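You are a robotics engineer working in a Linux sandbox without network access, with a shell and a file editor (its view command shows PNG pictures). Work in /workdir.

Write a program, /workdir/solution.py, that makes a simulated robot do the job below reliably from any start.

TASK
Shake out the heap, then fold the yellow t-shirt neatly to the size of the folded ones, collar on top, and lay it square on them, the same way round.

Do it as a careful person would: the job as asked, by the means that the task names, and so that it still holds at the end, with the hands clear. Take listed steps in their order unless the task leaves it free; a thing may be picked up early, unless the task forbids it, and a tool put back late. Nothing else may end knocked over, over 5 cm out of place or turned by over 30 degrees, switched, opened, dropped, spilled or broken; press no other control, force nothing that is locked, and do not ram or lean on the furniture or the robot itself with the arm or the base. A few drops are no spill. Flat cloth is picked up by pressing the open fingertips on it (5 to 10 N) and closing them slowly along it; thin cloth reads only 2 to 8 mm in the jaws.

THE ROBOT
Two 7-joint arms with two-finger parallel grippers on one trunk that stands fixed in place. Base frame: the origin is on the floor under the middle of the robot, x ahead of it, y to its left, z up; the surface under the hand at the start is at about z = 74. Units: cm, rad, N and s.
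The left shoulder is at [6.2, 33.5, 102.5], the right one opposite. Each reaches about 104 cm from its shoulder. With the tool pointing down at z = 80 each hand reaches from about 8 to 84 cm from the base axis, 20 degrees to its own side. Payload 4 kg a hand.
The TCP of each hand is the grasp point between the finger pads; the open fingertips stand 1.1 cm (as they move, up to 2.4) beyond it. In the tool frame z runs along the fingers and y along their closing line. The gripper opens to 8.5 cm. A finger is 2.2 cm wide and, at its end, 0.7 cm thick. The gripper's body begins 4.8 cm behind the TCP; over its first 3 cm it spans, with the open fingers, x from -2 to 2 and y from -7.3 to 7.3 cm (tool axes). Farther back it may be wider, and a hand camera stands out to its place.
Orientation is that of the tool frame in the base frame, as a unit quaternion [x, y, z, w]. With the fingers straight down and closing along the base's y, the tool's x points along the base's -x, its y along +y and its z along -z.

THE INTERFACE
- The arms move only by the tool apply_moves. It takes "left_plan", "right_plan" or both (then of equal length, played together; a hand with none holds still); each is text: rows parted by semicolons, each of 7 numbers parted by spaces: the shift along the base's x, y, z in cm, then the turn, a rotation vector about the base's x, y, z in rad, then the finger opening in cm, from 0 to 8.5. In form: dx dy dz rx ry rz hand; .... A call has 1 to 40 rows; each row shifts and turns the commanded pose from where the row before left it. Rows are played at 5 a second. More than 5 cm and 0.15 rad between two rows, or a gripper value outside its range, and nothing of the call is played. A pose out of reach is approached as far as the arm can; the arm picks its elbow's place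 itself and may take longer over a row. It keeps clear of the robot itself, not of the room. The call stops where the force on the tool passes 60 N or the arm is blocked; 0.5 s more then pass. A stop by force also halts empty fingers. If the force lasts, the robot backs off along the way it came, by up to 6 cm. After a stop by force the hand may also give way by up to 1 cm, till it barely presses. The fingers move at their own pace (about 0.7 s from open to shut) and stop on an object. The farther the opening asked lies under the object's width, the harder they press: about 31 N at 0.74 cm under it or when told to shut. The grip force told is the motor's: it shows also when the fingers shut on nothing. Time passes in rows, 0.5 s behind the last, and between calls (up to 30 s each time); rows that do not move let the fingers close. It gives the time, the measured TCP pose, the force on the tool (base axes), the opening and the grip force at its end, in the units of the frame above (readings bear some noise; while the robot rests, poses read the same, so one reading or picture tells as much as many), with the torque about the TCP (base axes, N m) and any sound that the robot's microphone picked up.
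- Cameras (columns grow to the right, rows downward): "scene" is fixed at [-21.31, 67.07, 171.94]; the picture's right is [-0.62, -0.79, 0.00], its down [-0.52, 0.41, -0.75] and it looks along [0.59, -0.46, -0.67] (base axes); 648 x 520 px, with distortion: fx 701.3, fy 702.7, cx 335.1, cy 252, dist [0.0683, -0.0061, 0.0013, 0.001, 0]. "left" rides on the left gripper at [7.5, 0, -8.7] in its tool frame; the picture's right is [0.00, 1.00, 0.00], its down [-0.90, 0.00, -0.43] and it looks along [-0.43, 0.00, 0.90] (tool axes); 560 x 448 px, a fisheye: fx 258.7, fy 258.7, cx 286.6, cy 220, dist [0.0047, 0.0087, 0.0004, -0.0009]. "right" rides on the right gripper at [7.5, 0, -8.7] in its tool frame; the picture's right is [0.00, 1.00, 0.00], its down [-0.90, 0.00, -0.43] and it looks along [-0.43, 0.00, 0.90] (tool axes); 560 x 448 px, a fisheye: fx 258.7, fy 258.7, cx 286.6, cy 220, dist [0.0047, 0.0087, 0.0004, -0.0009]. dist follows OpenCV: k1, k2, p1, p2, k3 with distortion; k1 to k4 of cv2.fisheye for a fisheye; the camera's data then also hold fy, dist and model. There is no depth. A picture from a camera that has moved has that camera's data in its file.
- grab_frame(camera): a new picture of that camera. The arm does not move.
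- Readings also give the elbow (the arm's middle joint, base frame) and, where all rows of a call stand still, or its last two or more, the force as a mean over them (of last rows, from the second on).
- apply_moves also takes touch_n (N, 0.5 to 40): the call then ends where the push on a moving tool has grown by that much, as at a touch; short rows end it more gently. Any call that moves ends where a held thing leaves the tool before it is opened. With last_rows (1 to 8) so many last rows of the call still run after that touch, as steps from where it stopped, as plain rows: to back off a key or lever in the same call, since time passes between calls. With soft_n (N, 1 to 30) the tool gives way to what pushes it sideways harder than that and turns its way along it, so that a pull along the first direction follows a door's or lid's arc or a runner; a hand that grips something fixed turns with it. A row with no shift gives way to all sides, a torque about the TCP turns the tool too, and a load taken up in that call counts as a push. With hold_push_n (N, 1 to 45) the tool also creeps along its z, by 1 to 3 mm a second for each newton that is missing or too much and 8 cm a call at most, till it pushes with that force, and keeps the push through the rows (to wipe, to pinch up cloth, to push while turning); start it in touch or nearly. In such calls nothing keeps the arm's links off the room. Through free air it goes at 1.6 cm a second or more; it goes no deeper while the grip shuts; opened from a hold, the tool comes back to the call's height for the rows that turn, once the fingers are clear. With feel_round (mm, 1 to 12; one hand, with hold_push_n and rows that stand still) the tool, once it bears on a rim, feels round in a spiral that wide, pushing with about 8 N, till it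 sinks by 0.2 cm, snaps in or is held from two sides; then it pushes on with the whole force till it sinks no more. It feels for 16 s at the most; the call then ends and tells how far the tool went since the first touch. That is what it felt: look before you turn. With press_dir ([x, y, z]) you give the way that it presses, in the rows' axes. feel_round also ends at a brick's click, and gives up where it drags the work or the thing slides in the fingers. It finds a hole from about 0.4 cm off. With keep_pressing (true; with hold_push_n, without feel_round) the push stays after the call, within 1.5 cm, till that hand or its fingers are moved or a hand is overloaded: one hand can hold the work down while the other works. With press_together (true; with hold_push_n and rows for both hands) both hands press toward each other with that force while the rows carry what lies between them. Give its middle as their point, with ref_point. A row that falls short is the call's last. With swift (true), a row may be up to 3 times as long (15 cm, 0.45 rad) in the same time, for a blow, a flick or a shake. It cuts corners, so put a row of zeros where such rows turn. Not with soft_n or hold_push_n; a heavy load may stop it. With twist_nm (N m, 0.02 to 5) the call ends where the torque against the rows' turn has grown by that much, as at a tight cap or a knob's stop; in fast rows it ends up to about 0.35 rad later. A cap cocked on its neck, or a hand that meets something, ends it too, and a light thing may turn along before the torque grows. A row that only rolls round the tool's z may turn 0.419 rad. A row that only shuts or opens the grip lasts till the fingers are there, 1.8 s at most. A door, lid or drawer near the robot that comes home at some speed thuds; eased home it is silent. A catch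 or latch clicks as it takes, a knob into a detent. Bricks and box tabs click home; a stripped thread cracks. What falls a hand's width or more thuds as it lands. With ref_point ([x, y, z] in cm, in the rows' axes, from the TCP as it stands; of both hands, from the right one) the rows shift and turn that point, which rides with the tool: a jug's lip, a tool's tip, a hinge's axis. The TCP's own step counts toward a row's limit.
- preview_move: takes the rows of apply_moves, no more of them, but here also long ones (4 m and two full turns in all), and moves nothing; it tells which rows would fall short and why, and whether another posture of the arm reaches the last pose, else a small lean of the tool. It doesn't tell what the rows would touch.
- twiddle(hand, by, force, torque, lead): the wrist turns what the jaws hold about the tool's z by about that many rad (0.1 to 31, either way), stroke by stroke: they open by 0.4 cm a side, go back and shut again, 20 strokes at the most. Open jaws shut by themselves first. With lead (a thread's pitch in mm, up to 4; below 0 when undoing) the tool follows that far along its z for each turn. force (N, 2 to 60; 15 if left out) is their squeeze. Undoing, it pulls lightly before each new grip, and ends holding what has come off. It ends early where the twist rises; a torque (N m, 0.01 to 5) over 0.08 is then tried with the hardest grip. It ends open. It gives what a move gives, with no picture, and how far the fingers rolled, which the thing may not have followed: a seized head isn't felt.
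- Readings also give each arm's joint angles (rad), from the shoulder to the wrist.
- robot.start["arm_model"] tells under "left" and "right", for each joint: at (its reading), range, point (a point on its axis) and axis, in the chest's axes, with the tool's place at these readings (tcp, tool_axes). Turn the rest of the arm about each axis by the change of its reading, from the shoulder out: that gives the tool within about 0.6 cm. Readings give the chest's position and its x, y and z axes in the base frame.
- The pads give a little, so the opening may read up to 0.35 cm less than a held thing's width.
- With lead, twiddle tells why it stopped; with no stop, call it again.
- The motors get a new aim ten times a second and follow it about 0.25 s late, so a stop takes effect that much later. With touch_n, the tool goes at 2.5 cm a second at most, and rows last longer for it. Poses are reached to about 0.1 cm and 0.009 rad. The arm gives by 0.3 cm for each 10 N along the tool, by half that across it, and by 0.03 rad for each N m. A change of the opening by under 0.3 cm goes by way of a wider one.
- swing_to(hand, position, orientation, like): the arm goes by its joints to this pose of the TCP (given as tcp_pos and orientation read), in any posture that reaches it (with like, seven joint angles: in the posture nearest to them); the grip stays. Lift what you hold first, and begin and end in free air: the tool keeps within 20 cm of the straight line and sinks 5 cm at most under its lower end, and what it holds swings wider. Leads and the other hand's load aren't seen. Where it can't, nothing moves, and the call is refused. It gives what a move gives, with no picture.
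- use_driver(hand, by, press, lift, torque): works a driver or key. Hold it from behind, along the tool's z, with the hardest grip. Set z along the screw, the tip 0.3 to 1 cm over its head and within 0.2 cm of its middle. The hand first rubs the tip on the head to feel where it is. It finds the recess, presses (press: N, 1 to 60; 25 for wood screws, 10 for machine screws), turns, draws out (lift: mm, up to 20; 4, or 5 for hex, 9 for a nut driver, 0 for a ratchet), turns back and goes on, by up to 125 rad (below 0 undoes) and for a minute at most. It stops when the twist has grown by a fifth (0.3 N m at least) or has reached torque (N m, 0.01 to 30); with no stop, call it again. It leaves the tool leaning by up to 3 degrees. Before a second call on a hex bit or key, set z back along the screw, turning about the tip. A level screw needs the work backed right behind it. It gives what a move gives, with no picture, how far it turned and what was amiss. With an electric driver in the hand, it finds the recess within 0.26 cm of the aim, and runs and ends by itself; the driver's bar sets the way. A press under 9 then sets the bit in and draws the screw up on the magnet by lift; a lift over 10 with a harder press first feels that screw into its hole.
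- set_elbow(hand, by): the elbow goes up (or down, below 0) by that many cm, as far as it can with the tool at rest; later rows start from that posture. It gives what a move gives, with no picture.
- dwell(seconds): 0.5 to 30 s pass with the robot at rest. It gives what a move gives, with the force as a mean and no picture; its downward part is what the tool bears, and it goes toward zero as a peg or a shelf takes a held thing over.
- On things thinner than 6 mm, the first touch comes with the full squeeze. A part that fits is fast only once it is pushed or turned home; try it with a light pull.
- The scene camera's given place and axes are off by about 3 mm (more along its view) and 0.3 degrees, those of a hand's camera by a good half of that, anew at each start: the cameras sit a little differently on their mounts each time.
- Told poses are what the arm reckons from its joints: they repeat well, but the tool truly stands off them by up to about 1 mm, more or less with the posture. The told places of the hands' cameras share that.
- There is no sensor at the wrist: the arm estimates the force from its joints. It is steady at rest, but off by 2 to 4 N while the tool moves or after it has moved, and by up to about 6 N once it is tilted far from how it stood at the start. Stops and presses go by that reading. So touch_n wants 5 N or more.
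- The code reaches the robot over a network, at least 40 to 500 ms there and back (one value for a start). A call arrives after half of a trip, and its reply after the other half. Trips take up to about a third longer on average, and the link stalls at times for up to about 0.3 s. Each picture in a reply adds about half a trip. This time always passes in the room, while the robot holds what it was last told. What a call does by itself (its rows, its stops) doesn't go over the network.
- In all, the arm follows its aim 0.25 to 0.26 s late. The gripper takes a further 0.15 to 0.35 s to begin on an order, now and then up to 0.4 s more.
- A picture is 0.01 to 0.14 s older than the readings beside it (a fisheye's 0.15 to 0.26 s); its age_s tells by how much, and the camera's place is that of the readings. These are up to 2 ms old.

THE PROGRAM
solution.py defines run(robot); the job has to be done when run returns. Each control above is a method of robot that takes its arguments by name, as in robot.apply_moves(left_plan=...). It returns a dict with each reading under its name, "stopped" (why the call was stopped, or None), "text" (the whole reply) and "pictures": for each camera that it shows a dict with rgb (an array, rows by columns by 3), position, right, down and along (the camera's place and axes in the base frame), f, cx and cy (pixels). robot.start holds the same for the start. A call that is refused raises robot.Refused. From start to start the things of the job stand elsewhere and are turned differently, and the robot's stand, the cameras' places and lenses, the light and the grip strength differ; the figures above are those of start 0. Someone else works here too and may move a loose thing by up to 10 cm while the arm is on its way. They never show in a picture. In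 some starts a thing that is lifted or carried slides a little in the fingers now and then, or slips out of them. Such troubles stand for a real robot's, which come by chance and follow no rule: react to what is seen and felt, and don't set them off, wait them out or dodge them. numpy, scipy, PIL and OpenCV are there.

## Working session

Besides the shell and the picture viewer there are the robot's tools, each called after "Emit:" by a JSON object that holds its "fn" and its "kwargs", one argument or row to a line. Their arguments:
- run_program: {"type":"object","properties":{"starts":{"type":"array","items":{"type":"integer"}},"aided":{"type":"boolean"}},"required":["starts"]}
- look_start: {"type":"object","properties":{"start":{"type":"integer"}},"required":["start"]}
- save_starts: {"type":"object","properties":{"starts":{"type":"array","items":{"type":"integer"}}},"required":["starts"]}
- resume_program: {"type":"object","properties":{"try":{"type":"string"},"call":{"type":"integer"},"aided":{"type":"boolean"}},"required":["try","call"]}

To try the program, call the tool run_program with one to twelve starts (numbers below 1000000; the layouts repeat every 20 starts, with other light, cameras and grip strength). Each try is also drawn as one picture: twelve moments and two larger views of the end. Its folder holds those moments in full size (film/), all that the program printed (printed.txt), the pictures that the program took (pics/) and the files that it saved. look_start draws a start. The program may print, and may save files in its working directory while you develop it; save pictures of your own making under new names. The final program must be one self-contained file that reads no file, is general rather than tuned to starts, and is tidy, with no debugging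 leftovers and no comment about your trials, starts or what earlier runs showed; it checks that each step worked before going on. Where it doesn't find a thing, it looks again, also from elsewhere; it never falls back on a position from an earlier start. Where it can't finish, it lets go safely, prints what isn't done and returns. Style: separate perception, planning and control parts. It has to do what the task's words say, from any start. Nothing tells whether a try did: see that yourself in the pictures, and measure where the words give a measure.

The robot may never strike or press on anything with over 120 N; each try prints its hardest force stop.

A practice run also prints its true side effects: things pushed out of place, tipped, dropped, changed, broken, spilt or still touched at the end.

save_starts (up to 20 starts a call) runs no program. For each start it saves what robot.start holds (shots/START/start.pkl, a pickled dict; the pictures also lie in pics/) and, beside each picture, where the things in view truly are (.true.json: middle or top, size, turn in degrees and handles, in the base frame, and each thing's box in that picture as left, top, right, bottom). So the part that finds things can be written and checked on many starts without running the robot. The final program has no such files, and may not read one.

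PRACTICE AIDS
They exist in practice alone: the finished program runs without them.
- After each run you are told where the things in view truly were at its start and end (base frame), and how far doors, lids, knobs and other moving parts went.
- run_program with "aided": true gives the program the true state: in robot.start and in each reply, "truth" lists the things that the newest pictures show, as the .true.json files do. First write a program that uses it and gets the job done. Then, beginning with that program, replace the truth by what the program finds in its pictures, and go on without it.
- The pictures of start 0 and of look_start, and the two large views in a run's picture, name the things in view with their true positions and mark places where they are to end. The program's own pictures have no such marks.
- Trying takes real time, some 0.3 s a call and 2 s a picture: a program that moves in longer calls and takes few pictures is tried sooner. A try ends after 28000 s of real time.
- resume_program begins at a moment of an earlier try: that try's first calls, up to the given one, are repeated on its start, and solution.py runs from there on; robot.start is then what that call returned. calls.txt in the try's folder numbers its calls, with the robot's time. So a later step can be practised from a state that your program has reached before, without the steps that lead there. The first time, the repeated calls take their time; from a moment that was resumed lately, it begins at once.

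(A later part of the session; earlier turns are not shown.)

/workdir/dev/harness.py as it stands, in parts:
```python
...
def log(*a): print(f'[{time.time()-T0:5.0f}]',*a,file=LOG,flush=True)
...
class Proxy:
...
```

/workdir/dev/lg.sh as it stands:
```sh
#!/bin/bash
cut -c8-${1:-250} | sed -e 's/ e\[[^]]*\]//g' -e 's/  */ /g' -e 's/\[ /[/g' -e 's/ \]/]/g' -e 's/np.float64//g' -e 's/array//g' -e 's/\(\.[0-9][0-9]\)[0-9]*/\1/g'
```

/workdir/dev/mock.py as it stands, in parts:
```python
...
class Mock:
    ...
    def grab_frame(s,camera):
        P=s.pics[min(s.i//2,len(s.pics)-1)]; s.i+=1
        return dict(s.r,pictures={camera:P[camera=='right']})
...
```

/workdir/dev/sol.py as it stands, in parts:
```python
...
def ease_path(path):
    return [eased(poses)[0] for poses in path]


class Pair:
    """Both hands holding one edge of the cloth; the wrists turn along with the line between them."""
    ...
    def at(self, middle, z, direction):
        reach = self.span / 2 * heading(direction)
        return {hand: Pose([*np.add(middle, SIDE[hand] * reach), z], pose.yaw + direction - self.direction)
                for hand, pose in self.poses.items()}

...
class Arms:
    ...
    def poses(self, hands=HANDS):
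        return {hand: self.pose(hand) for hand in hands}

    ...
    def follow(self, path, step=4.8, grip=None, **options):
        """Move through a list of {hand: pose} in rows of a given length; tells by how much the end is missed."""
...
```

```bash
cd /workdir/dev; for s in 12 6 7 2; do echo "== $s"; grep -E "stack|truth" ../runs/016_start$s/log.txt | tail -9 | grep -v "pictures" | sed -n '2,9p' | grep -v "let_go" | ./lg.sh 330 | sed -e 's/ q[-0-9.,]*//g' -e 's/#[0-9]* t=[0-9.]* //' | cut -c1-200; done; cat > /workdir/solution.py <<'E'
import sys
sys.path.insert(0,'/workdir/dev')
from harness import *
from sol import *
def run(robot):
    R=Proxy(robot); arms=Arms(R); pair=Pair(arms.poses())
    miss=arms.follow(ease_path([pair.at([47,-1+y],z,0) for y,z in ((39,114),(26,100),(13,86),(5,78.5),(0,75))]))
    log(miss,arms.reading['text'])
    cv2.imwrite('sc.png',robot.grab_frame(camera='scene')['pictures']['scene']['rgb'][...,::-1])
E
sed -n 113,117p ../runs/016_start1/calls.txt | cut -c1-200
```

```text
== 12
 pinch/stack l:[54. 18.6 74.5] y-184 ln[-14 1] F[-1 2 9] o4.04 g2 r:[40.9 19.6 74.5] y-184 ln[20 -1] F[1 1 9] o4.16 g2 
 pinch/stack l:[54.1 19.4 74.6] y-185 ln[-14 1] F[1 0 7] o0.72 g26 r:[41. 20.4 74.8] y-184 ln[20 -1] F[1 0 10] o0.64 g26 
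 stack l:[61.5 -26.6 99.6] y-105 ln[20 -27] F[1 -1 -2] o0.68 g26 r:[58. -39.5 99.2] y-105 ln[2 7] F[1 0 1] o0.6 g26 
 stack l:[39.1 -20.9 79.3] y-105 ln[-4 -15] F[3 0 2] o0.68 g26 r:[35.6 -33.5 79.2] y-105 ln[4 14] F[3 0 6] o0.64 g26 
 truth [43.5, -29.1, 79.3] 81.6 [[33.9, -34.5, 80.2], [49.5, -40.6, 77.8], [53.3, -21.8, 79.1], [37.2, -19.3, 80.0]] [[53.1, -26.3, 78.8], [50.8, -39.0, 78.8], [46.3, -33.1, 78.8], [47.3, -24.4, 79.6]
== 6
 pinch/stack l:[53.5 18.3 74.4] y-183 ln[-14 1] F[0 0 10] o4.08 g2 r:[40.4 19.7 74.6] y-183 ln[20 0] F[-1 0 7] o4.11 g1 
 pinch/stack l:[53.7 19. 74.7] y-183 ln[-14 1] F[2 0 10] o0.65 g44 r:[40.6 20.6 74.8] y-183 ln[20 0] F[-1 0 8] o0.65 g35 
 stack l:[59.1 -29.2 99.7] y-115 ln[19 -29] F[-1 0 0] o0.6 g44 r:[52.5 -41.1 99.2] y-115 ln[4 8] F[0 0 0] o0.57 g32 
 stack l:[38.2 -19.7 79.2] y-115 ln[-4 -16] F[4 -2 7] o0.6 g44 r:[32. -31.3 79.] y-115 ln[-4 16] F[5 -3 10] o0.6 g33 
 truth [40.5, -28.3, 79.4] 81.9 [[29.6, -31.1, 80.1], [44.3, -41.1, 78.5], [52.0, -23.9, 79.3], [37.7, -17.2, 79.6]] [[50.6, -27.7, 78.9], [44.3, -41.1, 78.5], [41.5, -29.3, 78.9], [44.6, -26.2, 79.4]
== 7
 pinch/stack l:[53.1 18. 74.4] y-198 ln[-13 5] F[0 4 9] o4.12 g2 r:[39.7 18.4 74.7] y-180 ln[20 1] F[-2 1 8] o4.08 g1 
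 pinch/stack l:[53.4 18.7 74.6] y-198 ln[-13 4] F[0 1 8] o0.72 g25 r:[39.7 19.4 75.] y-180 ln[21 1] F[-2 0 9] o0.72 g26 
 stack l:[56.3 -17.1 99.] y-88 ln[9 -15] F[2 -1 -2] o0.47 g26 r:[60.6 -30.9 98.9] y-70 ln[-3 9] F[-3 2 2] o0.65 g26 
 stack l:[34.8 -25.3 79.4] y-88 ln[-16 -20] F[4 2 4] o0.47 g26 r:[38.6 -38.5 79.4] y-70 ln[2 8] F[2 1 8] o0.68 g26 
 truth [42.7, -30.2, 79.4] 81.7 [[32.9, -24.3, 80.1], [37.1, -40.5, 79.7], [55.4, -32.2, 79.1], [47.4, -17.8, 77.6]] [[48.6, -18.6, 79.3], [52.1, -31.9, 79.0], [44.2, -36.2, 78.9], [43.3, -28.3, 79.2]
== 2
 pinch/stack l:[55.9 17.7 74.7] y-205 ln[-13 6] F[0 1 8] o0.48 g11 r:[41.8 18.3 74.8] y-180 ln[20 1] F[-1 -2 8] o0.64 g26 
 tighten/pinch/stack l:[55.9 17.6 74.9] y-205 ln[-13 6] F[1 1 4] o0.35 g38 
 stack l:[56.2 -12.6 98.8] y-85 ln[5 -12] F[1 -2 2] o0.29 g39 r:[62.7 -25.2 98.7] y-60 ln[-5 12] F[-2 1 -1] o0.61 g24 
 stack l:[36.4 -24.3 79.4] y-85 ln[-18 -22] F[2 0 5] o0.29 g39 r:[42.9 -36.8 79.3] y-59 ln[1 7] F[1 1 3] o0.61 g24 
 truth [45.6, -27.4, 79.3] 82.4 [[34.8, -24.1, 79.9], [42.4, -39.4, 80.3], [57.5, -32.8, 78.6], [46.4, -14.4, 78.2]] [[47.2, -14.8, 78.8], [56.7, -30.3, 78.2], [49.9, -24.9, 78.8], [42.2, -23.0, 79.4]
113 235.8 s apply_moves
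114 240.6 s apply_moves
115 242.1 s apply_moves
116 244.2 s apply_moves
117 248.3 s apply_moves
```

Emit:
{"fn": "resume_program", "kwargs": {
  "try": "016_start1",
  "call": 115,
  "aided": true
}}

```text
start 1: the program ran to its end; ended at 247 s after 2 calls; force stops 0; side effects: none; picture: runs/017_start1/film.png
truly, at the start (base frame, cm): yellow t-shirt middle [45.8, 12.2, 77.1], its own corners (two of the hem, then the upper outer ends) [[39.9, 12.0, 74.2], [40.7, 16.9, 74.1], [44.8, 21.8, 74.1], [48.3, 9.9, 74.1]], the middle of its top edge [44.0, 16.3, 77.6], 20% lying open; folded pink t-shirt middle [42.8, -23.5, 77.0], turned -115.0 degrees; folded blue t-shirt middle [43.0, -23.3, 75.0], turned -118.0 degrees
truly, at the end (base frame, cm): yellow t-shirt middle [50.2, 37.5, 76.0], its own corners (two of the hem, then the upper outer ends) [[33.3, 41.3, 75.3], [50.5, 46.5, 74.7], [66.5, 33.7, 75.3], [32.5, 36.5, 74.6]], the middle of its top edge [53.8, 32.6, 74.2], 33% lying open; folded pink t-shirt middle [42.8, -23.5, 77.0], turned -115.0 degrees; folded blue t-shirt middle [43.0, -23.3, 75.0], turned -118.0 degrees
```

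```bash
cd /workdir/dev; cat ../runs/017_start1/log.txt | head -4 | ./lg.sh 420; grep -h "force on the tool passed" ../runs/0*/log.txt | ./lg.sh 200 | head
```

```text
 #1 t=246.9 l:[59.2 -1. 75.] y-181 ln[-1 -2] F[1 -1 0] o0.32 g0 q0.6,1.0,0.2,-0.4 r:[35. -0.9 75.] y-180 ln[3 2] F[0 0 -1] o0.27 g0 q0.6,0.7,-0.4,-1.3 
 0.19 t: 246.9
p_pos: [59.25, -0.9, 77.45]
ientation: [1.0, -0.00, -0.00, 0.01]
 t=78.4 above n=4 l:[45.6, 15.3, 96.4] F[-0.7, 1.6, 1.2] o3.04 g0.1 r:[48.5, 5.0, 94.3] F[-0.6, -1.6, -0.4] o4.03 g0.0 stopped in row 3 (right hand): the force on the tool passed its limit at 6
 t=80.0 down n=8 l:[46.0, 11.7, 88.9] F[-0.9, 1.5, -0.6] o3.04 g0.1 r:[48.3, 0.8, 85.9] F[1.5, -1.2, -2.2] o3.04 g0.1 stopped in row 5 (right hand): the force on the tool passed its limit at 66
 t=84.5 arc n=13 l:[46.9, 17.9, 90.9] F[0.5, 1.0, 0.5] o0.0 g31.3 r:[46.6, 7.7, 88.9] F[0.3, 0.1, -2.1] o0.0 g0.4 stopped in row 5 (right hand): the force on the tool passed its limit at 60 N (
 #116 t=244.2 lay_by_hem l:[59.2 27.6 102.6] y-180 ln[3 -8] F[-1 -2 0] o0.36 g24 q0.1,0.5,0.2,0.1 r:[34.8 27.6 102.8] y-181 ln[3 23] F[0 -1 0] o0.32 g24 q
```

View /workdir/runs/017_start1/sc.png

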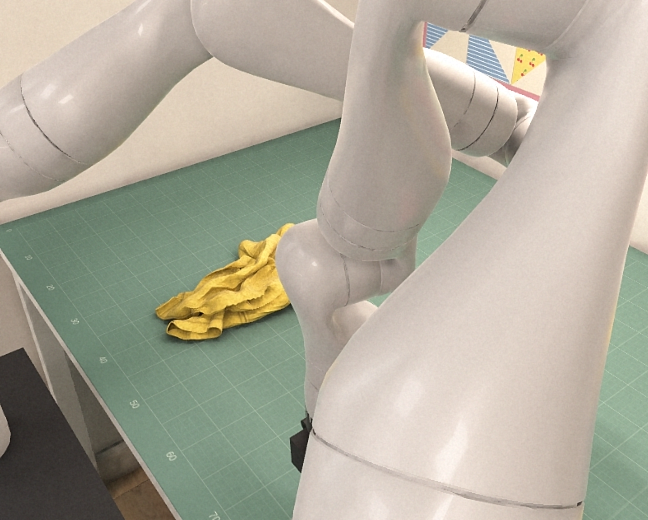

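```bash
cd /workdir; ls; ls dev; wc dev/sol.py; sed -n 1,420p dev/sol.py
```

```text
dev
pics
runs
shots
solution.py
start0
__pycache__
claim
core.py
ctl.py
ends.py
ends1.py
geo.py
harness.py
kin.py
lg.sh
mock.py
mont.py
pinches.py
sol.py
sol_old.py
steps.sh
 1008  5530 45483 dev/sol.py
"""Shake out a crumpled t-shirt, fold it and lay it on the pile of folded ones.

The shirt is hung from its corners and drawn out on the table until it lies flat on its face.
Both sides are turned in, the hem is carried up to the shoulders, and the bundle is turned over
on to the pile. Every step is checked in the hand cameras; if one fails, the shirt is spread anew.

Units are cm, N and degrees; positions are in the robot's base frame.
"""
import itertools
import math
from dataclasses import dataclass, replace

import cv2
import numpy as np
from scipy.optimize import least_squares
from scipy.spatial.transform import Rotation

OPT = {}  # DEV
def note(*a): pass  # DEV
HANDS = ('left', 'right')
SIDE = {'left': 1, 'right': -1}
TABLE = 74.0


# ------------------------------------------------------------------ geometry

def unit(v):
    return np.asarray(v, float) / max(np.linalg.norm(v), 1e-9)


def distance(a, b):
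    return np.linalg.norm(np.subtract(a, b), axis=-1)


def heading(degrees):
    return np.array([math.cos(math.radians(degrees)), math.sin(math.radians(degrees))])


def bearing(v):
    return math.degrees(math.atan2(v[1], v[0]))


def nearest_angle(angle, to, period=360):
    return angle + period * round((to - angle) / period)


def angle_between(a, b):
    return abs(nearest_angle(a, b) - b)


def rectangle(u0, u1, v0, v1):
    return np.array([(u0, v0), (u1, v0), (u1, v1), (u0, v1)], float)


def mirrored(half):
    return np.array(half + [(-u, v) for u, v in half[::-1]], float)


@dataclass
class Frame:
    """Plane coordinates on a garment: u across it, v from the collar towards the hem."""
    origin: np.ndarray
    angle: float

    @property
    def v(self):
        return heading(self.angle)

    @property
    def u(self):
        return heading(self.angle + 90)

    def world(self, uv):
        uv = np.asarray(uv, float)
        return self.origin + uv[..., :1] * self.u + uv[..., 1:] * self.v

    def local(self, xy):
        offset = np.asarray(xy) - self.origin
        return np.stack([offset @ self.u, offset @ self.v], -1)


# ---------------------------------------------------------------- perception

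PX = 5                                   # pixels per cm in the views from above
X_RANGE, Y_RANGE = (14, 86), (-60, 70)
TABLE_FRONT = 21.3

# The flat shirt: its usual outline, the part that has to be cloth, and the bounds of all cloth.
BODY_HALF = 14.3
SHIRT_OUTLINE = mirrored([(0, 0.9), (5, 0), (11.7, 3.5), (17, 6.5), (17.5, 15), (BODY_HALF, 16), (BODY_HALF, 38.3)])
SHIRT_CORE = mirrored([(0, 2.2), (5, 1.3), (11, 5.2), (15, 9), (15, 12), (12.9, 15), (12.9, 30), (12.2, 35.8)])
SHIRT_BOUNDS = mirrored([(7, -1.3), (24, 4), (24, 19), (16, 22), (16, 41)])


def to_xy(row, col):
    return np.stack([X_RANGE[1] - (np.asarray(row) + 0.5) / PX, Y_RANGE[1] - (np.asarray(col) + 0.5) / PX], -1)


def to_pixel(xy):
    xy = np.asarray(xy, float)
    return np.stack([(Y_RANGE[1] - xy[..., 1]) * PX - 0.5, (X_RANGE[1] - xy[..., 0]) * PX - 0.5], -1)


GRID = to_xy(*np.mgrid[:(X_RANGE[1] - X_RANGE[0]) * PX, :(Y_RANGE[1] - Y_RANGE[0]) * PX])


def project(picture, points):
    """Pixels of base-frame points in a hand camera's fisheye picture."""
    offset = points - picture['position']
    x, y, z = (offset @ np.asarray(picture[axis]) for axis in ('right', 'down', 'along'))
    radius = np.hypot(x, y) + 1e-9
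    angle = np.arctan2(radius, z)
    scale = angle * np.polyval([*picture['dist'][3::-1], 1.0], angle ** 2) / radius
    pixels = np.stack([x * scale * picture['f'] + picture['cx'], y * scale * picture['fy'] + picture['cy']], -1)
    pixels[angle > 1.1] = -10
    return pixels.astype('f4')


def from_above(picture, z, grid=GRID):
    """The picture redrawn as a map of the level plane at height z."""
    pixels = project(picture, np.dstack([grid, np.full(grid.shape[:2], z)]))
    return cv2.remap(picture['rgb'], pixels, None, cv2.INTER_LINEAR)


def disc(radius):
    return cv2.getStructuringElement(cv2.MORPH_ELLIPSE, (2 * radius + 1, 2 * radius + 1))


def morph(mask, operation, radius):
    return cv2.morphologyEx(mask.astype('u1'), operation, disc(radius)) > 0


def contours(mask):
    return cv2.findContours(mask.astype('u1'), cv2.RETR_EXTERNAL, cv2.CHAIN_APPROX_NONE)[0]


def filled(polygons):
    mask = np.zeros(GRID.shape[:2], 'u1')
    for polygon in polygons:
        cv2.fillPoly(mask, [np.round(polygon).astype('i4')], 1)
    return mask > 0


def area_of(mask):
    return mask.sum() / PX ** 2


def sample(image, xy):
    return cv2.remap(image.astype('f4'), to_pixel(xy)[None].astype('f4'), None, cv2.INTER_LINEAR)[0]


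def offset_between(views, regions, reach):
    """How far the fine detail of the first view lies off that of the second, up to a reach in cm."""
    details = []
    for view, region in zip(views, regions):
        green = view[..., 1].astype('f4')
        details.append(np.tanh((cv2.GaussianBlur(green, (0, 0), 0.9) - cv2.GaussianBlur(green, (0, 0), 2.5)) / 5) * region)
    rim, fine = int(reach * PX), 5
    scores = cv2.matchTemplate(details[0], details[1][rim:-rim, rim:-rim], cv2.TM_CCORR)
    scores = cv2.resize(scores, None, fx=fine, fy=fine, interpolation=cv2.INTER_CUBIC)
    return ((len(scores) - 1) / 2 - np.array(cv2.minMaxLoc(scores)[3][::-1])) / (fine * PX)


def aligned(pictures):
    """A pair of pictures with the cameras' places corrected, so that the mat's grid lines agree in both."""
    views = [from_above(picture, TABLE) for picture in pictures]
    middle = np.mean([picture['position'][:2] for picture in pictures], 0)
    below = (distance(GRID, middle) < 36) & (GRID[..., 0] > TABLE_FRONT + 2)
    mats = [below & morph((view[..., 1] > 60) & (view[..., 0] < 0.95 * view[..., 1]) & (view[..., 2] > 0.7 * view[..., 1]),
                          cv2.MORPH_ERODE, PX) for view in views]
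    half = np.r_[offset_between(views, mats, 1.2), 0] / 2
    return [dict(picture, position=picture['position'] - s * half) for picture, s in zip(pictures, (1, -1))]


def classify(view):
    """Masks of yellow cloth, pink cloth and the red print; colours are taken relative to the mat's."""
    red, green, blue = np.moveaxis(cv2.GaussianBlur(view, (0, 0), 0.8).astype('f4'), -1, 0)
    warm, cool = np.log((red + 4) / (green + 4)), np.log((blue + 4) / (green + 4))
    mat = (green > 66) & (warm < -0.05) & (cool < 0.03)
    if mat.any():
        warm, cool = warm - np.median(warm[mat]), cool - np.median(cool[mat])
    yellow = (warm - cool > 0.32) & (cool < -0.1) & (warm > 0.06) & (red > 31)
    glaring = (green > 236) & (red > 0.94 * green) & (np.minimum(red, green) - blue > 25) & (warm > 0.06)
    pink = (warm > 0.14) & (cool > -0.02) & (warm > cool) & (red > 86)
    bleached = (red > 248) & (green > 232) & (blue > 228)
    print_limit = np.where(morph(bleached, cv2.MORPH_CLOSE, 3 * PX), 0.38, 0.62)
    return {'yellow': yellow | glaring, 'pink': pink | bleached, 'red': (warm > print_limit) & (cool > -0.3) & (red > 66)}


def cloth_mask(view, colour):
    """Masks of the cloth of a colour, with whatever is printed on it, and of the print."""
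    masks = classify(view)
    cloth = morph(masks[colour] & (GRID[..., 0] > TABLE_FRONT), cv2.MORPH_OPEN, 1)
    printed = masks['red'] & morph(cloth, cv2.MORPH_CLOSE, 4 * PX)
    return filled(contours(morph(cloth | printed, cv2.MORPH_CLOSE, 2))), masks['red']


class Sight:
    """The largest piece of cloth of a colour, as the given pictures all show it from above at height z."""

    def __init__(self, pictures, z, colour='yellow'):
        self.pictures, self.z = pictures, z
        self.views = [from_above(picture, z) for picture in pictures]
        masks, reds = zip(*(cloth_mask(view, colour) for view in self.views))
        edge = max(contours(np.all(masks, 0)), key=cv2.contourArea, default=np.zeros((1, 1, 2)))
        self.mask = filled([edge])
        self.area = area_of(self.mask)
        self.points = GRID[self.mask]
        self.outline = to_xy(edge[:, 0, 1], edge[:, 0, 0])
        self.prints = [GRID[red & self.mask] for red in reds]
        self.print_areas = [len(points) / PX ** 2 for points in self.prints]


def best_placement(mask, shapes):
    """The frame in which weighted polygons (u, v) cover the mask best."""
    scale, half = 2, 60
    small = cv2.resize(mask.astype('f4'), None, fx=scale / PX, fy=scale / PX, interpolation=cv2.INTER_AREA)
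    small = cv2.copyMakeBorder(small, half, half, half, half, cv2.BORDER_CONSTANT)
    middle = np.array([0, (shapes[0][0][:, 1].min() + shapes[0][0][:, 1].max()) / 2])
    fits = []
    for angle in range(0, 360, 3):
        frame = Frame(np.zeros(2), angle)
        kernel = np.zeros((2 * half + 1, 2 * half + 1), 'f4')
        for polygon, weight in shapes:
            corners = half - frame.world(polygon - middle)[:, ::-1] * scale
            cv2.fillPoly(kernel, [np.round(corners * 16).astype('i4')], weight, shift=4)
        _, score, _, (col, row) = cv2.minMaxLoc(cv2.matchTemplate(small, kernel, cv2.TM_CCORR))
        centre = np.array([X_RANGE[1] - (row + 0.5) / scale, Y_RANGE[1] - (col + 0.5) / scale])
        fits.append((score, Frame(centre - frame.world(middle), angle)))
    return max(fits, key=lambda fit: fit[0])[1]


def find_hem(sight):
    """Frame at the middle of the hem, and which share of the lower body's edge lies in place."""
    w, depth = BODY_HALF, 15
    frame = best_placement(sight.mask, [(rectangle(-w - 2.5, w + 2.5, -depth, 2.5), -1.0),
                                        (rectangle(-w, w, -depth, 0), 1.0),
                                        (rectangle(-w + 2.5, w - 2.5, -depth, -2.5), 0.05)])
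    edge = [(u, 0) for u in np.arange(-w, w, 0.5)] + [(s * w, -v) for s in (1, -1) for v in np.arange(0, depth, 0.5)]
    gaps = distance(frame.world(edge)[:, None], sight.outline).min(1)
    return frame, np.mean(gaps < 1.5)


@dataclass
class Flat:
    """The flat shirt that fits a sight best: a frame at the top of its collar, and how well it fits."""
    frame: Frame
    overlap: float
    flaw: float                          # cm^2 of cloth that are missing or astray
    face_up: bool


def find_flat_shirt(sight):
    frame = best_placement(sight.mask, [(SHIRT_OUTLINE, 1.0)])
    for _ in range(3):
        u, v = frame.local(sight.outline).T
        sides = [(abs(u - s * BODY_HALF) < 2.5) & (v > 19) & (v < 34) for s in (1, -1)]
        collar = (abs(u) < 7) & (v < 15)
        if min(on.sum() for on in (*sides, collar)) < 30:
            break
        slope, offset = np.mean([np.polyfit(v[on], u[on], 1) for on in sides], 0)
        frame = Frame(frame.world([offset, np.percentile(v[collar], 8)]), frame.angle + math.degrees(math.atan(slope)))
    usual, core, bounds = (filled([to_pixel(frame.world(shape))]) for shape in (SHIRT_OUTLINE, SHIRT_CORE, SHIRT_BOUNDS))
    return Flat(frame, area_of(sight.mask & usual) / area_of(sight.mask | usual),
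                area_of(core & ~sight.mask) + area_of(sight.mask & ~bounds), max(sight.print_areas) > 2)


def find_box(outline, angle, span=12):
    """The rectangle that follows an outline best: a frame at its middle, and its width and length."""
    fits = []
    for turn in np.arange(angle - span, angle + span + 0.1, 0.5):
        frame = Frame(np.zeros(2), turn)
        points = frame.local(outline)
        edges = np.r_[np.percentile(points, 8, 0), np.percentile(points, 92, 0)]
        for _ in range(3):
            gaps = np.abs(np.tile(points, 2) - edges)
            for i in np.unique(gaps.argmin(1)):
                edges[i] = np.median(points[gaps.argmin(1) == i, i % 2])
        box = Frame(frame.world((edges[:2] + edges[2:]) / 2), turn)
        fits.append((np.minimum(gaps.min(1), 1.0).mean(), box, edges[2:] - edges[:2]))
    return min(fits, key=lambda fit: fit[0])[1:]


def extent(frame, points):
    local = frame.local(points)
    return local.min(0), local.max(0)


@dataclass
class Parcel:
    """A partly or wholly folded shirt: a frame at the top of its collar, its width and length, and what juts out."""
    frame: Frame
    size: np.ndarray
    jut: float


def find_parcel(sight, angle):
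    box, size = find_box(sight.outline, angle)
    low, high = extent(box, sight.outline)
    jut = max(-low[0] - size[0] / 2, *(high - size / 2))
    return Parcel(Frame(box.world([0, low[1]]), box.angle), np.array([size[0], size[1] / 2 - low[1]]), jut)


def top_height(sight):
    """Height of the top of a sight's cloth, from how far apart the two cameras see its pattern."""
    a, b = (np.asarray(picture['position']) for picture in sight.pictures)
    inside = morph(sight.mask, cv2.MORPH_ERODE, PX)
    parallax = offset_between(sight.views, [inside] * 2, 3) @ (b - a)[:2] / distance(a[:2], b[:2]) ** 2
    return sight.z + ((a[2] + b[2]) / 2 - sight.z) * parallax / (1 + parallax)


@dataclass
class Pile:
    """The top shirt of the pile: a frame at its middle, its width and length, its height and its outline."""
    frame: Frame
    size: np.ndarray
    z: float
    outline: np.ndarray


def find_pile(pictures):
    """The pile, or None if it isn't seen clearly. A folded shirt's print is nearer to the fold than to the collar."""
    sight = Sight(pictures, TABLE + 4, 'pink')
    if not 200 < sight.area < 500:
        return None
    top = top_height(sight)
    sight = Sight(pictures, top - 1, 'pink')
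    if top < TABLE + 1 or max(sight.print_areas) < 6:
        return None
    frame, size = find_box(sight.outline, bearing(np.vstack(sight.prints).mean(0) - sight.points.mean(0)), 40)
    low, high = extent(frame, sight.outline)
    if (high - low - size).max() > 3.5:
        return None
    return Pile(Frame(frame.world((low + high) / 2), frame.angle), high - low, top, sight.outline)


def stacking_error(sight, pile):
    """By how many cm the shirt's edges and size differ from the pile's; infinite if it lies the wrong way."""
    if sight.area < 150 or max(sight.print_areas) < 3 or pile.frame.local(np.vstack(sight.prints).mean(0))[1] < 0:
        return math.inf
    low, high = extent(pile.frame, sight.outline)
    corners = pile.frame.world(rectangle(-1, 1, -0.7, 1) * pile.size / 2)
    hollow = distance(corners[:, None], sight.points).min(1).max() - 1.5
    return max(*abs(low + pile.size / 2), *abs(high - pile.size / 2), *abs(high - low - pile.size), hollow)


@dataclass
class Corner:
    point: np.ndarray
    outward: np.ndarray
    bluntness: float                     # share of a disc around it that is cloth


def corner_at(sight, point, bluntness=0.0):
    return Corner(point, unit(point - sight.points[distance(sight.points, point) < 4].mean(0)), bluntness)


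def find_corners(sight):
    """Where the outline juts out, sharpest first."""
    kernel = disc(4 * PX).astype('f4')
    cover = sample(cv2.filter2D(sight.mask.astype('f4'), -1, kernel / kernel.sum()), sight.outline)
    corners = []
    for i in np.argsort(cover):
        point = sight.outline[i]
        if (cover[i] < 0.46 or not corners) and point[0] > TABLE_FRONT + 2.5 \
                and all(distance(point, other.point) > 6 for other in corners):
            corners.append(corner_at(sight, point, cover[i]))
    return corners


# ----------------------------------------------------------- planning: poses

def finger_reach(opening):
    """How far the fingertips stand beyond the TCP; they swing out as they close."""
    return math.sqrt(5.715 ** 2 - (opening / 2 - 0.5) ** 2) - 3.21


TIP = finger_reach(0)
UPPER_ARM, FOREARM, HAND_LENGTH = 42.1, 31.4, 33.4
SHOULDER = {hand: np.array([6.2, 33.3 * SIDE[hand], 102.5]) for hand in HANDS}

# Balls that fill a hand: place in the tool's axes from the fingertips, and radius.
HAND_BALLS = np.array([(0, 0, -2, 1.5), (0, 3, -7.5, 3), (0, -3, -7.5, 3), (0, 0, -13, 4.5), (0, 0, -20, 4.5),
                       (0, 0, -27, 4.5), (7.5, 0, -11, 3), (6, 0, -19, 3.5)])


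@dataclass
class Pose:
    """Place of the shut fingertips, the hand's turn about the vertical, and the way the fingers lean."""
    tip: np.ndarray
    yaw: float
    lean: np.ndarray = (0.0, 0.0)

    def __post_init__(self):
        self.tip, self.lean = np.array(self.tip, float), np.array(self.lean, float)

    def axes(self):
        tilt = cv2.Rodrigues(np.radians([self.lean[1], -self.lean[0], 0.0]))[0]
        c, s = heading(self.yaw)
        return tilt @ np.array([[-c, -s, 0], [-s, c, 0], [0, 0, -1]])

    def tcp(self):
        return self.tip - TIP * self.axes()[:, 2]

    def shifted(self, xy=(0, 0), z=0.0):
        return replace(self, tip=self.tip + [*xy, z])

    def towards(self, other, share):
        return Pose(self.tip + share * (other.tip - self.tip), self.yaw + share * (other.yaw - self.yaw),
                    self.lean + share * (other.lean - self.lean))


def middle_yaw(hand, xy):
    """The yaw at which the wrist can roll equally far both ways."""
    return bearing(np.asarray(xy)[:2] - SHOULDER[hand][:2]) - 180


def rest_pose(hand):
    return Pose([42, 5 + 44 * SIDE[hand], 112], -180)
```

```bash
cd /workdir; sed -n 420,740p dev/sol.py
```

```text
def arm_shape(hand, pose):
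    """Balls (x, y, z, radius) along an arm with its elbow up, and how far it is beyond its limits."""
    axes, shoulder = pose.axes(), SHOULDER[hand]
    wrist = pose.tip - HAND_LENGTH * axes[:, 2]
    span = distance(wrist, shoulder)
    along = (wrist - shoulder) / span
    inner = min((UPPER_ARM ** 2 - FOREARM ** 2 + span ** 2) / (2 * span), UPPER_ARM)
    elbow = shoulder + inner * along + math.sqrt(UPPER_ARM ** 2 - inner ** 2) * unit([0, 0, 1] - along[2] * along)
    bend = math.degrees(math.acos(np.clip(unit(wrist - elbow) @ axes[:, 2], -1, 1)))
    links = np.c_[np.r_[np.linspace(shoulder, elbow, 7)[:-1], np.linspace(elbow, wrist, 6)], np.full(12, 7.0)]
    balls = np.c_[pose.tip + HAND_BALLS[:, :3] @ axes.T, HAND_BALLS[:, 3]]
    roll = abs(pose.yaw - middle_yaw(hand, wrist))
    excess = [span - 68, 30 - span, (bend - 102) / 3, (roll - 140) / 5, TABLE + 2 - (balls[1:, 2] - balls[1:, 3]).min()]
    return np.vstack([balls, links]), np.maximum(excess, 0)


def strain(poses):
    """Terms that are zero while the poses are well within reach and the arms well apart."""
    balls, terms = map(list, zip(*(arm_shape(hand, pose) for hand, pose in poses.items())))
    if len(balls) == 2:
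        a, b = balls
        gaps = distance(a[:, None, :3], b[:, :3]) - a[:, None, 3] - b[:, 3]
        terms.append([0.7 * np.linalg.norm(np.maximum(5 - gaps, 0))])
    return np.concatenate(terms)


def eased(poses, level=False):
    """The poses with the hands leant as little as reach and clearance ask for, and the strain left.

    With level, a hand only leans about its closing line, so that both fingertips touch down together.
    """
    ways = {hand: heading(pose.yaw)[None] if level else np.eye(2) for hand, pose in poses.items()}

    def leant(amounts):
        return {hand: replace(pose, lean=pose.lean + amount @ ways[hand])
                for (hand, pose), amount in zip(poses.items(), np.split(amounts, len(poses)))}

    if not strain(poses).any():
        return poses, 0.0
    fit = least_squares(lambda amounts: np.r_[strain(leant(amounts)), amounts / 18],
                        np.zeros(sum(map(len, ways.values()))), x_scale=10.0, ftol=1e-3, max_nfev=25)
    return leant(fit.x), float(np.linalg.norm(fit.fun))


def ease_path(path):
    return [eased(poses)[0] for poses in path]


class Pair:
    """Both hands holding one edge of the cloth; the wrists turn along with the line between them."""

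    def __init__(self, poses):
        left, right = (poses[hand].tip[:2] for hand in HANDS)
        self.poses, self.middle, self.span = poses, (left + right) / 2, distance(left, right)
        self.direction = nearest_angle(bearing(left - right), 90)

    def at(self, middle, z, direction):
        reach = self.span / 2 * heading(direction)
        return {hand: Pose([*np.add(middle, SIDE[hand] * reach), z], pose.yaw + direction - self.direction)
                for hand, pose in self.poses.items()}

    def hoist(self, over, z, direction):
        """A path that lifts the cloth clear of the table and turns it."""
        return [self.at(self.middle + way * (over - self.middle), TABLE + rise * (z - TABLE),
                        self.direction + turn * (direction - self.direction))
                for way, rise, turn in ((0.15, 0.36, 0), (0.4, 0.77, 0.1), (0.6, 0.98, 0.4), (0.8, 1, 0.7), (1, 1, 1))]


def arc_path(start, ends, rise, count=8):
    """Half circles from the poses to the end points, flattened to a share of their height."""
    path = []
    for angle in np.linspace(0, math.pi, count + 1)[1:]:
        poses = {}
        for hand, pose in start.items():
            way = ends[hand] - pose.tip
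            height = rise * np.linalg.norm(way[:2]) / 2 * math.sin(angle)
            poses[hand] = Pose(pose.tip + way * (1 - math.cos(angle)) / 2 + [0, 0, height], pose.yaw)
        path.append(poses)
    return path


# ---------------------------------------------------------- planning: grasps

@dataclass
class Grasp:
    """A pinch: the point between the open fingers, their closing line, and how the hand slides as they shut."""
    point: np.ndarray
    closing: np.ndarray
    opening: float = 3.0
    slide: float = -0.9


@dataclass
class Hold:
    """A grasp for one hand or for each, the poses for them, and how awkward those are."""
    grasps: dict
    poses: dict
    cost: float


MAX_COST = 4.0


def edge_grasp(point, outward, bite=2.2, opening=3.0):
    """One finger stands just outside an edge, the other bite cm inside it."""
    return Grasp(point + (opening / 2 - bite) * outward, outward, opening)


def corner_grasp(corner, turn=0, inset=1.6):
    return Grasp(corner.point - inset * corner.outward, heading(bearing(corner.outward) + turn), 4.0, -1.0)


def plan_hold(grasps, direction=None):
    """The least strained way to take the grasps, with room to turn the line between them to a direction."""
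    turn = 0.0
    if direction is not None:
        turn = direction - nearest_angle(bearing(grasps['left'].point - grasps['right'].point), 90)
    holds = []
    for flips in itertools.product((0, 180), repeat=len(grasps)):
        poses = {}
        for (hand, grasp), flip in zip(grasps.items(), flips):
            yaw = nearest_angle(bearing(grasp.closing) - 90 + flip, middle_yaw(hand, grasp.point) - turn / 2)
            poses[hand] = Pose([*grasp.point, TABLE], yaw)
        poses, cost = eased(poses, level=True)
        for hand, pose in poses.items():
            roll = pose.yaw - middle_yaw(hand, pose.tip)
            cost += (max(abs(roll), abs(roll + turn)) / 130) ** 4
        holds.append(Hold(grasps, poses, cost))
    return min(holds, key=lambda hold: hold.cost)


def two_corner_hold(first, second):
    holds = []
    for left, right in ((first, second), (second, first)):
        if unit(left.point - right.point)[1] > -0.25:
            for turns in itertools.product((0, 90), repeat=2):
                hold = plan_hold({'left': corner_grasp(left, turns[0]), 'right': corner_grasp(right, turns[1])}, 95)
                holds.append(replace(hold, cost=hold.cost + 0.3 * np.count_nonzero(turns)))
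    return min(holds, key=lambda hold: hold.cost)


def widest_hold(corners, drawn_out):
    """Two sharp corners far apart, or None. Of a shirt just drawn out, the corner that hung lowest is wanted."""
    def merit(pair):
        a, b = pair
        span, sharpness = distance(a.point, b.point), -60 * (a.bluntness + b.bluntness)
        return sharpness + (0.3 * span + 0.8 * max(a.point[0], b.point[0]) if drawn_out else span)

    pairs = [(a, b) for a, b in itertools.combinations(corners, 2) if distance(a.point, b.point) > 24]
    holds = (two_corner_hold(*pair) for pair in sorted(pairs, key=merit, reverse=True)[:4])
    return next((hold for hold in holds if hold.cost < MAX_COST), None)


def sleeve_hold(sight, shirt):
    edge = shirt.local(sight.outline)
    return two_corner_hold(*(corner_at(sight, sight.outline[np.argmax(edge @ [s, -0.5])]) for s in (1, -1)))


def edge_point(sight, frame, near, outward):
    """The outermost point of the outline on the line through a point, all in a frame's coordinates."""
    edge = frame.local(sight.outline) - near
    aside = abs(edge @ [outward[1], -outward[0]])
    return near + np.multiply(outward, (edge @ outward)[aside < aside.min() + 0.8].max())


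def hem_hold(sight, hem):
    edge = hem.local(sight.outline)
    grasps = {}
    for hand, s in SIDE.items():
        u, v = edge[np.argmax(edge @ [s, 1] - 3 * np.maximum(distance(edge, [s * BODY_HALF, 0]) - 4, 0))]
        grasps[hand] = edge_grasp(hem.world([u - s * 1.3, v]), hem.v)
    return plan_hold(grasps, 0)


def side_hold(sight, shirt):
    """The shoulder and the lower side seam that are farthest from the robot."""
    slope = unit([0.5, -0.87])
    shoulder = edge_point(sight, shirt, [10.5, 4], slope)
    seam = edge_point(sight, shirt, [BODY_HALF, OPT.get('seam', 33)], [1, 0])
    return plan_hold({'left': edge_grasp(shirt.world(shoulder), shirt.world(slope) - shirt.origin),
                      'right': edge_grasp(shirt.world(seam), shirt.u)})


def plan_side_fold(sight, shirt, side, width):
    """The hold and the end points that turn a sleeve and a side of the body in."""
    cloth = shirt.local(sight.points) * [side, 1]
    upper = cloth[cloth[:, 1] < 24]
    sleeve = upper[upper[:, 0] > upper[:, 0].max() - 3, 1].mean()
    hem = np.percentile(cloth[cloth[:, 0] > 10, 1], 99.5) - 2
    grasps, ends = {}, {}
    for hand, v, line, z in (('left', sleeve, width / 2 - 0.2, 1.3), ('right', hem, width / 2 - 0.9, 1.0)):
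        point = edge_point(sight, shirt, [0, v], [side, 0])
        grasps[hand] = edge_grasp(shirt.world(point), side * shirt.u)
        ends[hand] = np.r_[shirt.world([side * (2 * line + 2.3) - point[0], v]), TABLE + z]
    return plan_hold(grasps), ends


def plan_half_fold(sight, strip, length):
    """The hold and the end points that carry the hem up to the shoulders."""
    grasps, ends = {}, {}
    for hand, s in SIDE.items():
        u, v = edge_point(sight, strip, [s * 6.1, 0], [0, 1])
        grasps[hand] = edge_grasp(strip.world([u, v]), strip.v, 2.5, 3.5)
        ends[hand] = np.r_[strip.world([u, 2 * length - v + 3.5]), TABLE + 1.6]
    return plan_hold(grasps), ends


def bundle_hold(sight, bundle, turn):
    """Both ends of the fold, with the hands leant apart and the left one skewed against the turn to come."""
    grasps, poses = {}, {}
    for hand, skew, lean in (('left', np.clip(turn - 92, 0, 25), 14), ('right', 0, -20)):
        point = bundle.world(edge_point(sight, bundle, [SIDE[hand] * 6.6, 0], [0, 1]))
        grasps[hand] = edge_grasp(point, heading(bundle.angle - skew), 3.2, 4.0)
        yaw = nearest_angle(bundle.angle - skew - 90, -190, 180)
        poses[hand] = Pose([*grasps[hand].point, TABLE], yaw, lean * heading(yaw))
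    return Hold(grasps, poses, 0.0)


def stacking_paths(pair, bundle, pile, turn):
    """The way of the hanging bundle to beyond the pile, and the way that draws it over the pile, face up."""
    hang, half = bundle.size[1] - 1.5, pile.size[1] / 2
    middle, final = bundle.frame.world([0, bundle.size[1] / 2]), pair.direction + turn

    def over_pile(v, z):
        return pair.at(pile.frame.world([0, v]), pile.z + z, final)

    carry = [pair.at((pair.middle + middle) / 2, TABLE + 10, pair.direction),
             pair.at(middle, TABLE + hang + 4, pair.direction),
             pair.at((middle + pile.frame.world([0, -16])) / 2, pile.z + hang + 5, pair.direction + turn / 2),
             over_pile(-16, hang + 4)]
    lay = [over_pile(*place) for place in ((-15, hang - 2), (-5, hang - 7), (4, 6), (half - 3.5, 2.2), (half - 2.5, 1.3))]
    return carry, lay


# ------------------------------------------------------------------- control

class Setback(Exception):
    """A step didn't work; the hands have to let go and look again."""


class Arms:
    UPRIGHT = [0.0, 0.4, 0.0, 1.4, 0.0, 1.4, 0.0]

    def __init__(self, robot):
        self.robot, self.reading = robot, robot.start
        self.grip = {hand: float(np.clip(self.reading[hand + '_opening'], 0, 8.5)) for hand in HANDS}

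    def pose(self, hand):
        axes = Rotation.from_quat(self.reading[hand + '_orientation']).as_matrix()
        tip = self.reading[hand + '_tcp_pos'] + TIP * axes[:, 2]
        lean = unit(axes[:2, 2]) * math.degrees(math.acos(np.clip(-axes[2, 2], -1, 1)))
        yaw = -bearing(Pose(tip, 0, lean).axes().T @ axes[:, 0])
        roll = -SIDE[hand] * math.degrees(self.reading[hand + '_joint angles'][6])
        return Pose(tip, nearest_angle(yaw, middle_yaw(hand, tip) + roll), lean)

    def poses(self, hands=HANDS):
        return {hand: self.pose(hand) for hand in hands}

    def holds(self, hand):
        return self.grip[hand] == 0 and self.reading[hand + '_opening'] > 0.12

    def check_hold(self, hands=HANDS):
        if not all(map(self.holds, hands)):
            raise Setback('the cloth is not in the fingers')

    def play(self, rows, **options):
        plans = {hand + '_plan': '; '.join(' '.join(f'{value:.4f}' for value in row) for row in plan)
                 for hand, plan in rows.items()}
        try:
            self.reading = self.robot.apply_moves(**plans, **options)
        except self.robot.Refused as refusal:
            raise Setback(f'a move was refused: {refusal}') from refusal
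        self.grip.update({hand: plan[-1][6] for hand, plan in rows.items()})
        return self.reading['stopped']

    def follow(self, path, step=4.8, grip=None, **options):
        """Move through a list of {hand: pose} in rows of a given length; tells by how much the end is missed."""
        if step > 5:
            options['swift'] = True
        turn = 17 if step > 5 else 8
        chain = [self.poses(path[0])]
        for goal in path:
            start = chain[-1]
            count = max(max(distance(goal[h].tcp(), start[h].tcp()) / step,
                            math.hypot(goal[h].yaw - start[h].yaw, *(goal[h].lean - start[h].lean)) / turn) for h in goal)
            count = max(1, math.ceil(count))
            chain += [{h: start[h].towards(goal[h], (i + 1) / count) for h in goal} for i in range(count)]
        rows = {hand: [[*(b[hand].tcp() - a[hand].tcp()),
                        *Rotation.from_matrix(b[hand].axes() @ a[hand].axes().T).as_rotvec(),
                        self.grip[hand] if grip is None else grip] for a, b in zip(chain, chain[1:])]
                for hand in path[0]}
        for first in range(0, len(chain) - 1, 40):
            if self.play({hand: plan[first:first + 40] for hand, plan in rows.items()}, **options):
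                break
        return max(distance(self.pose(hand).tip, goal.tip) for hand, goal in path[-1].items())

    def move(self, path, tolerance=1.5, **options):
        miss = self.follow(path, **options)
        if miss > tolerance:
            raise Setback(f'the arms stopped {miss:.0f} cm short')

    def carry(self, path, tolerance=4.0, **options):
        """Move with the cloth in the fingers."""
        self.move(ease_path(path), tolerance, **options)
        self.check_hold(path[0])

    def pinch(self, hold, push=7, feel_down=False):
        """Press the open fingertips on the cloth and shut them along it."""
        opening = max(grasp.opening for grasp in hold.grasps.values())

        def above(height):
            return {hand: pose.shifted(z=height + finger_reach(opening) - TIP
                                       + 1.1 * math.sin(math.radians(np.linalg.norm(pose.lean))))
                    for hand, pose in hold.poses.items()}

        self.move([above(13)], step=11, grip=opening)
        if feel_down:
            self.follow([above(0.15)], step=1.0, touch_n=7)
        else:
```

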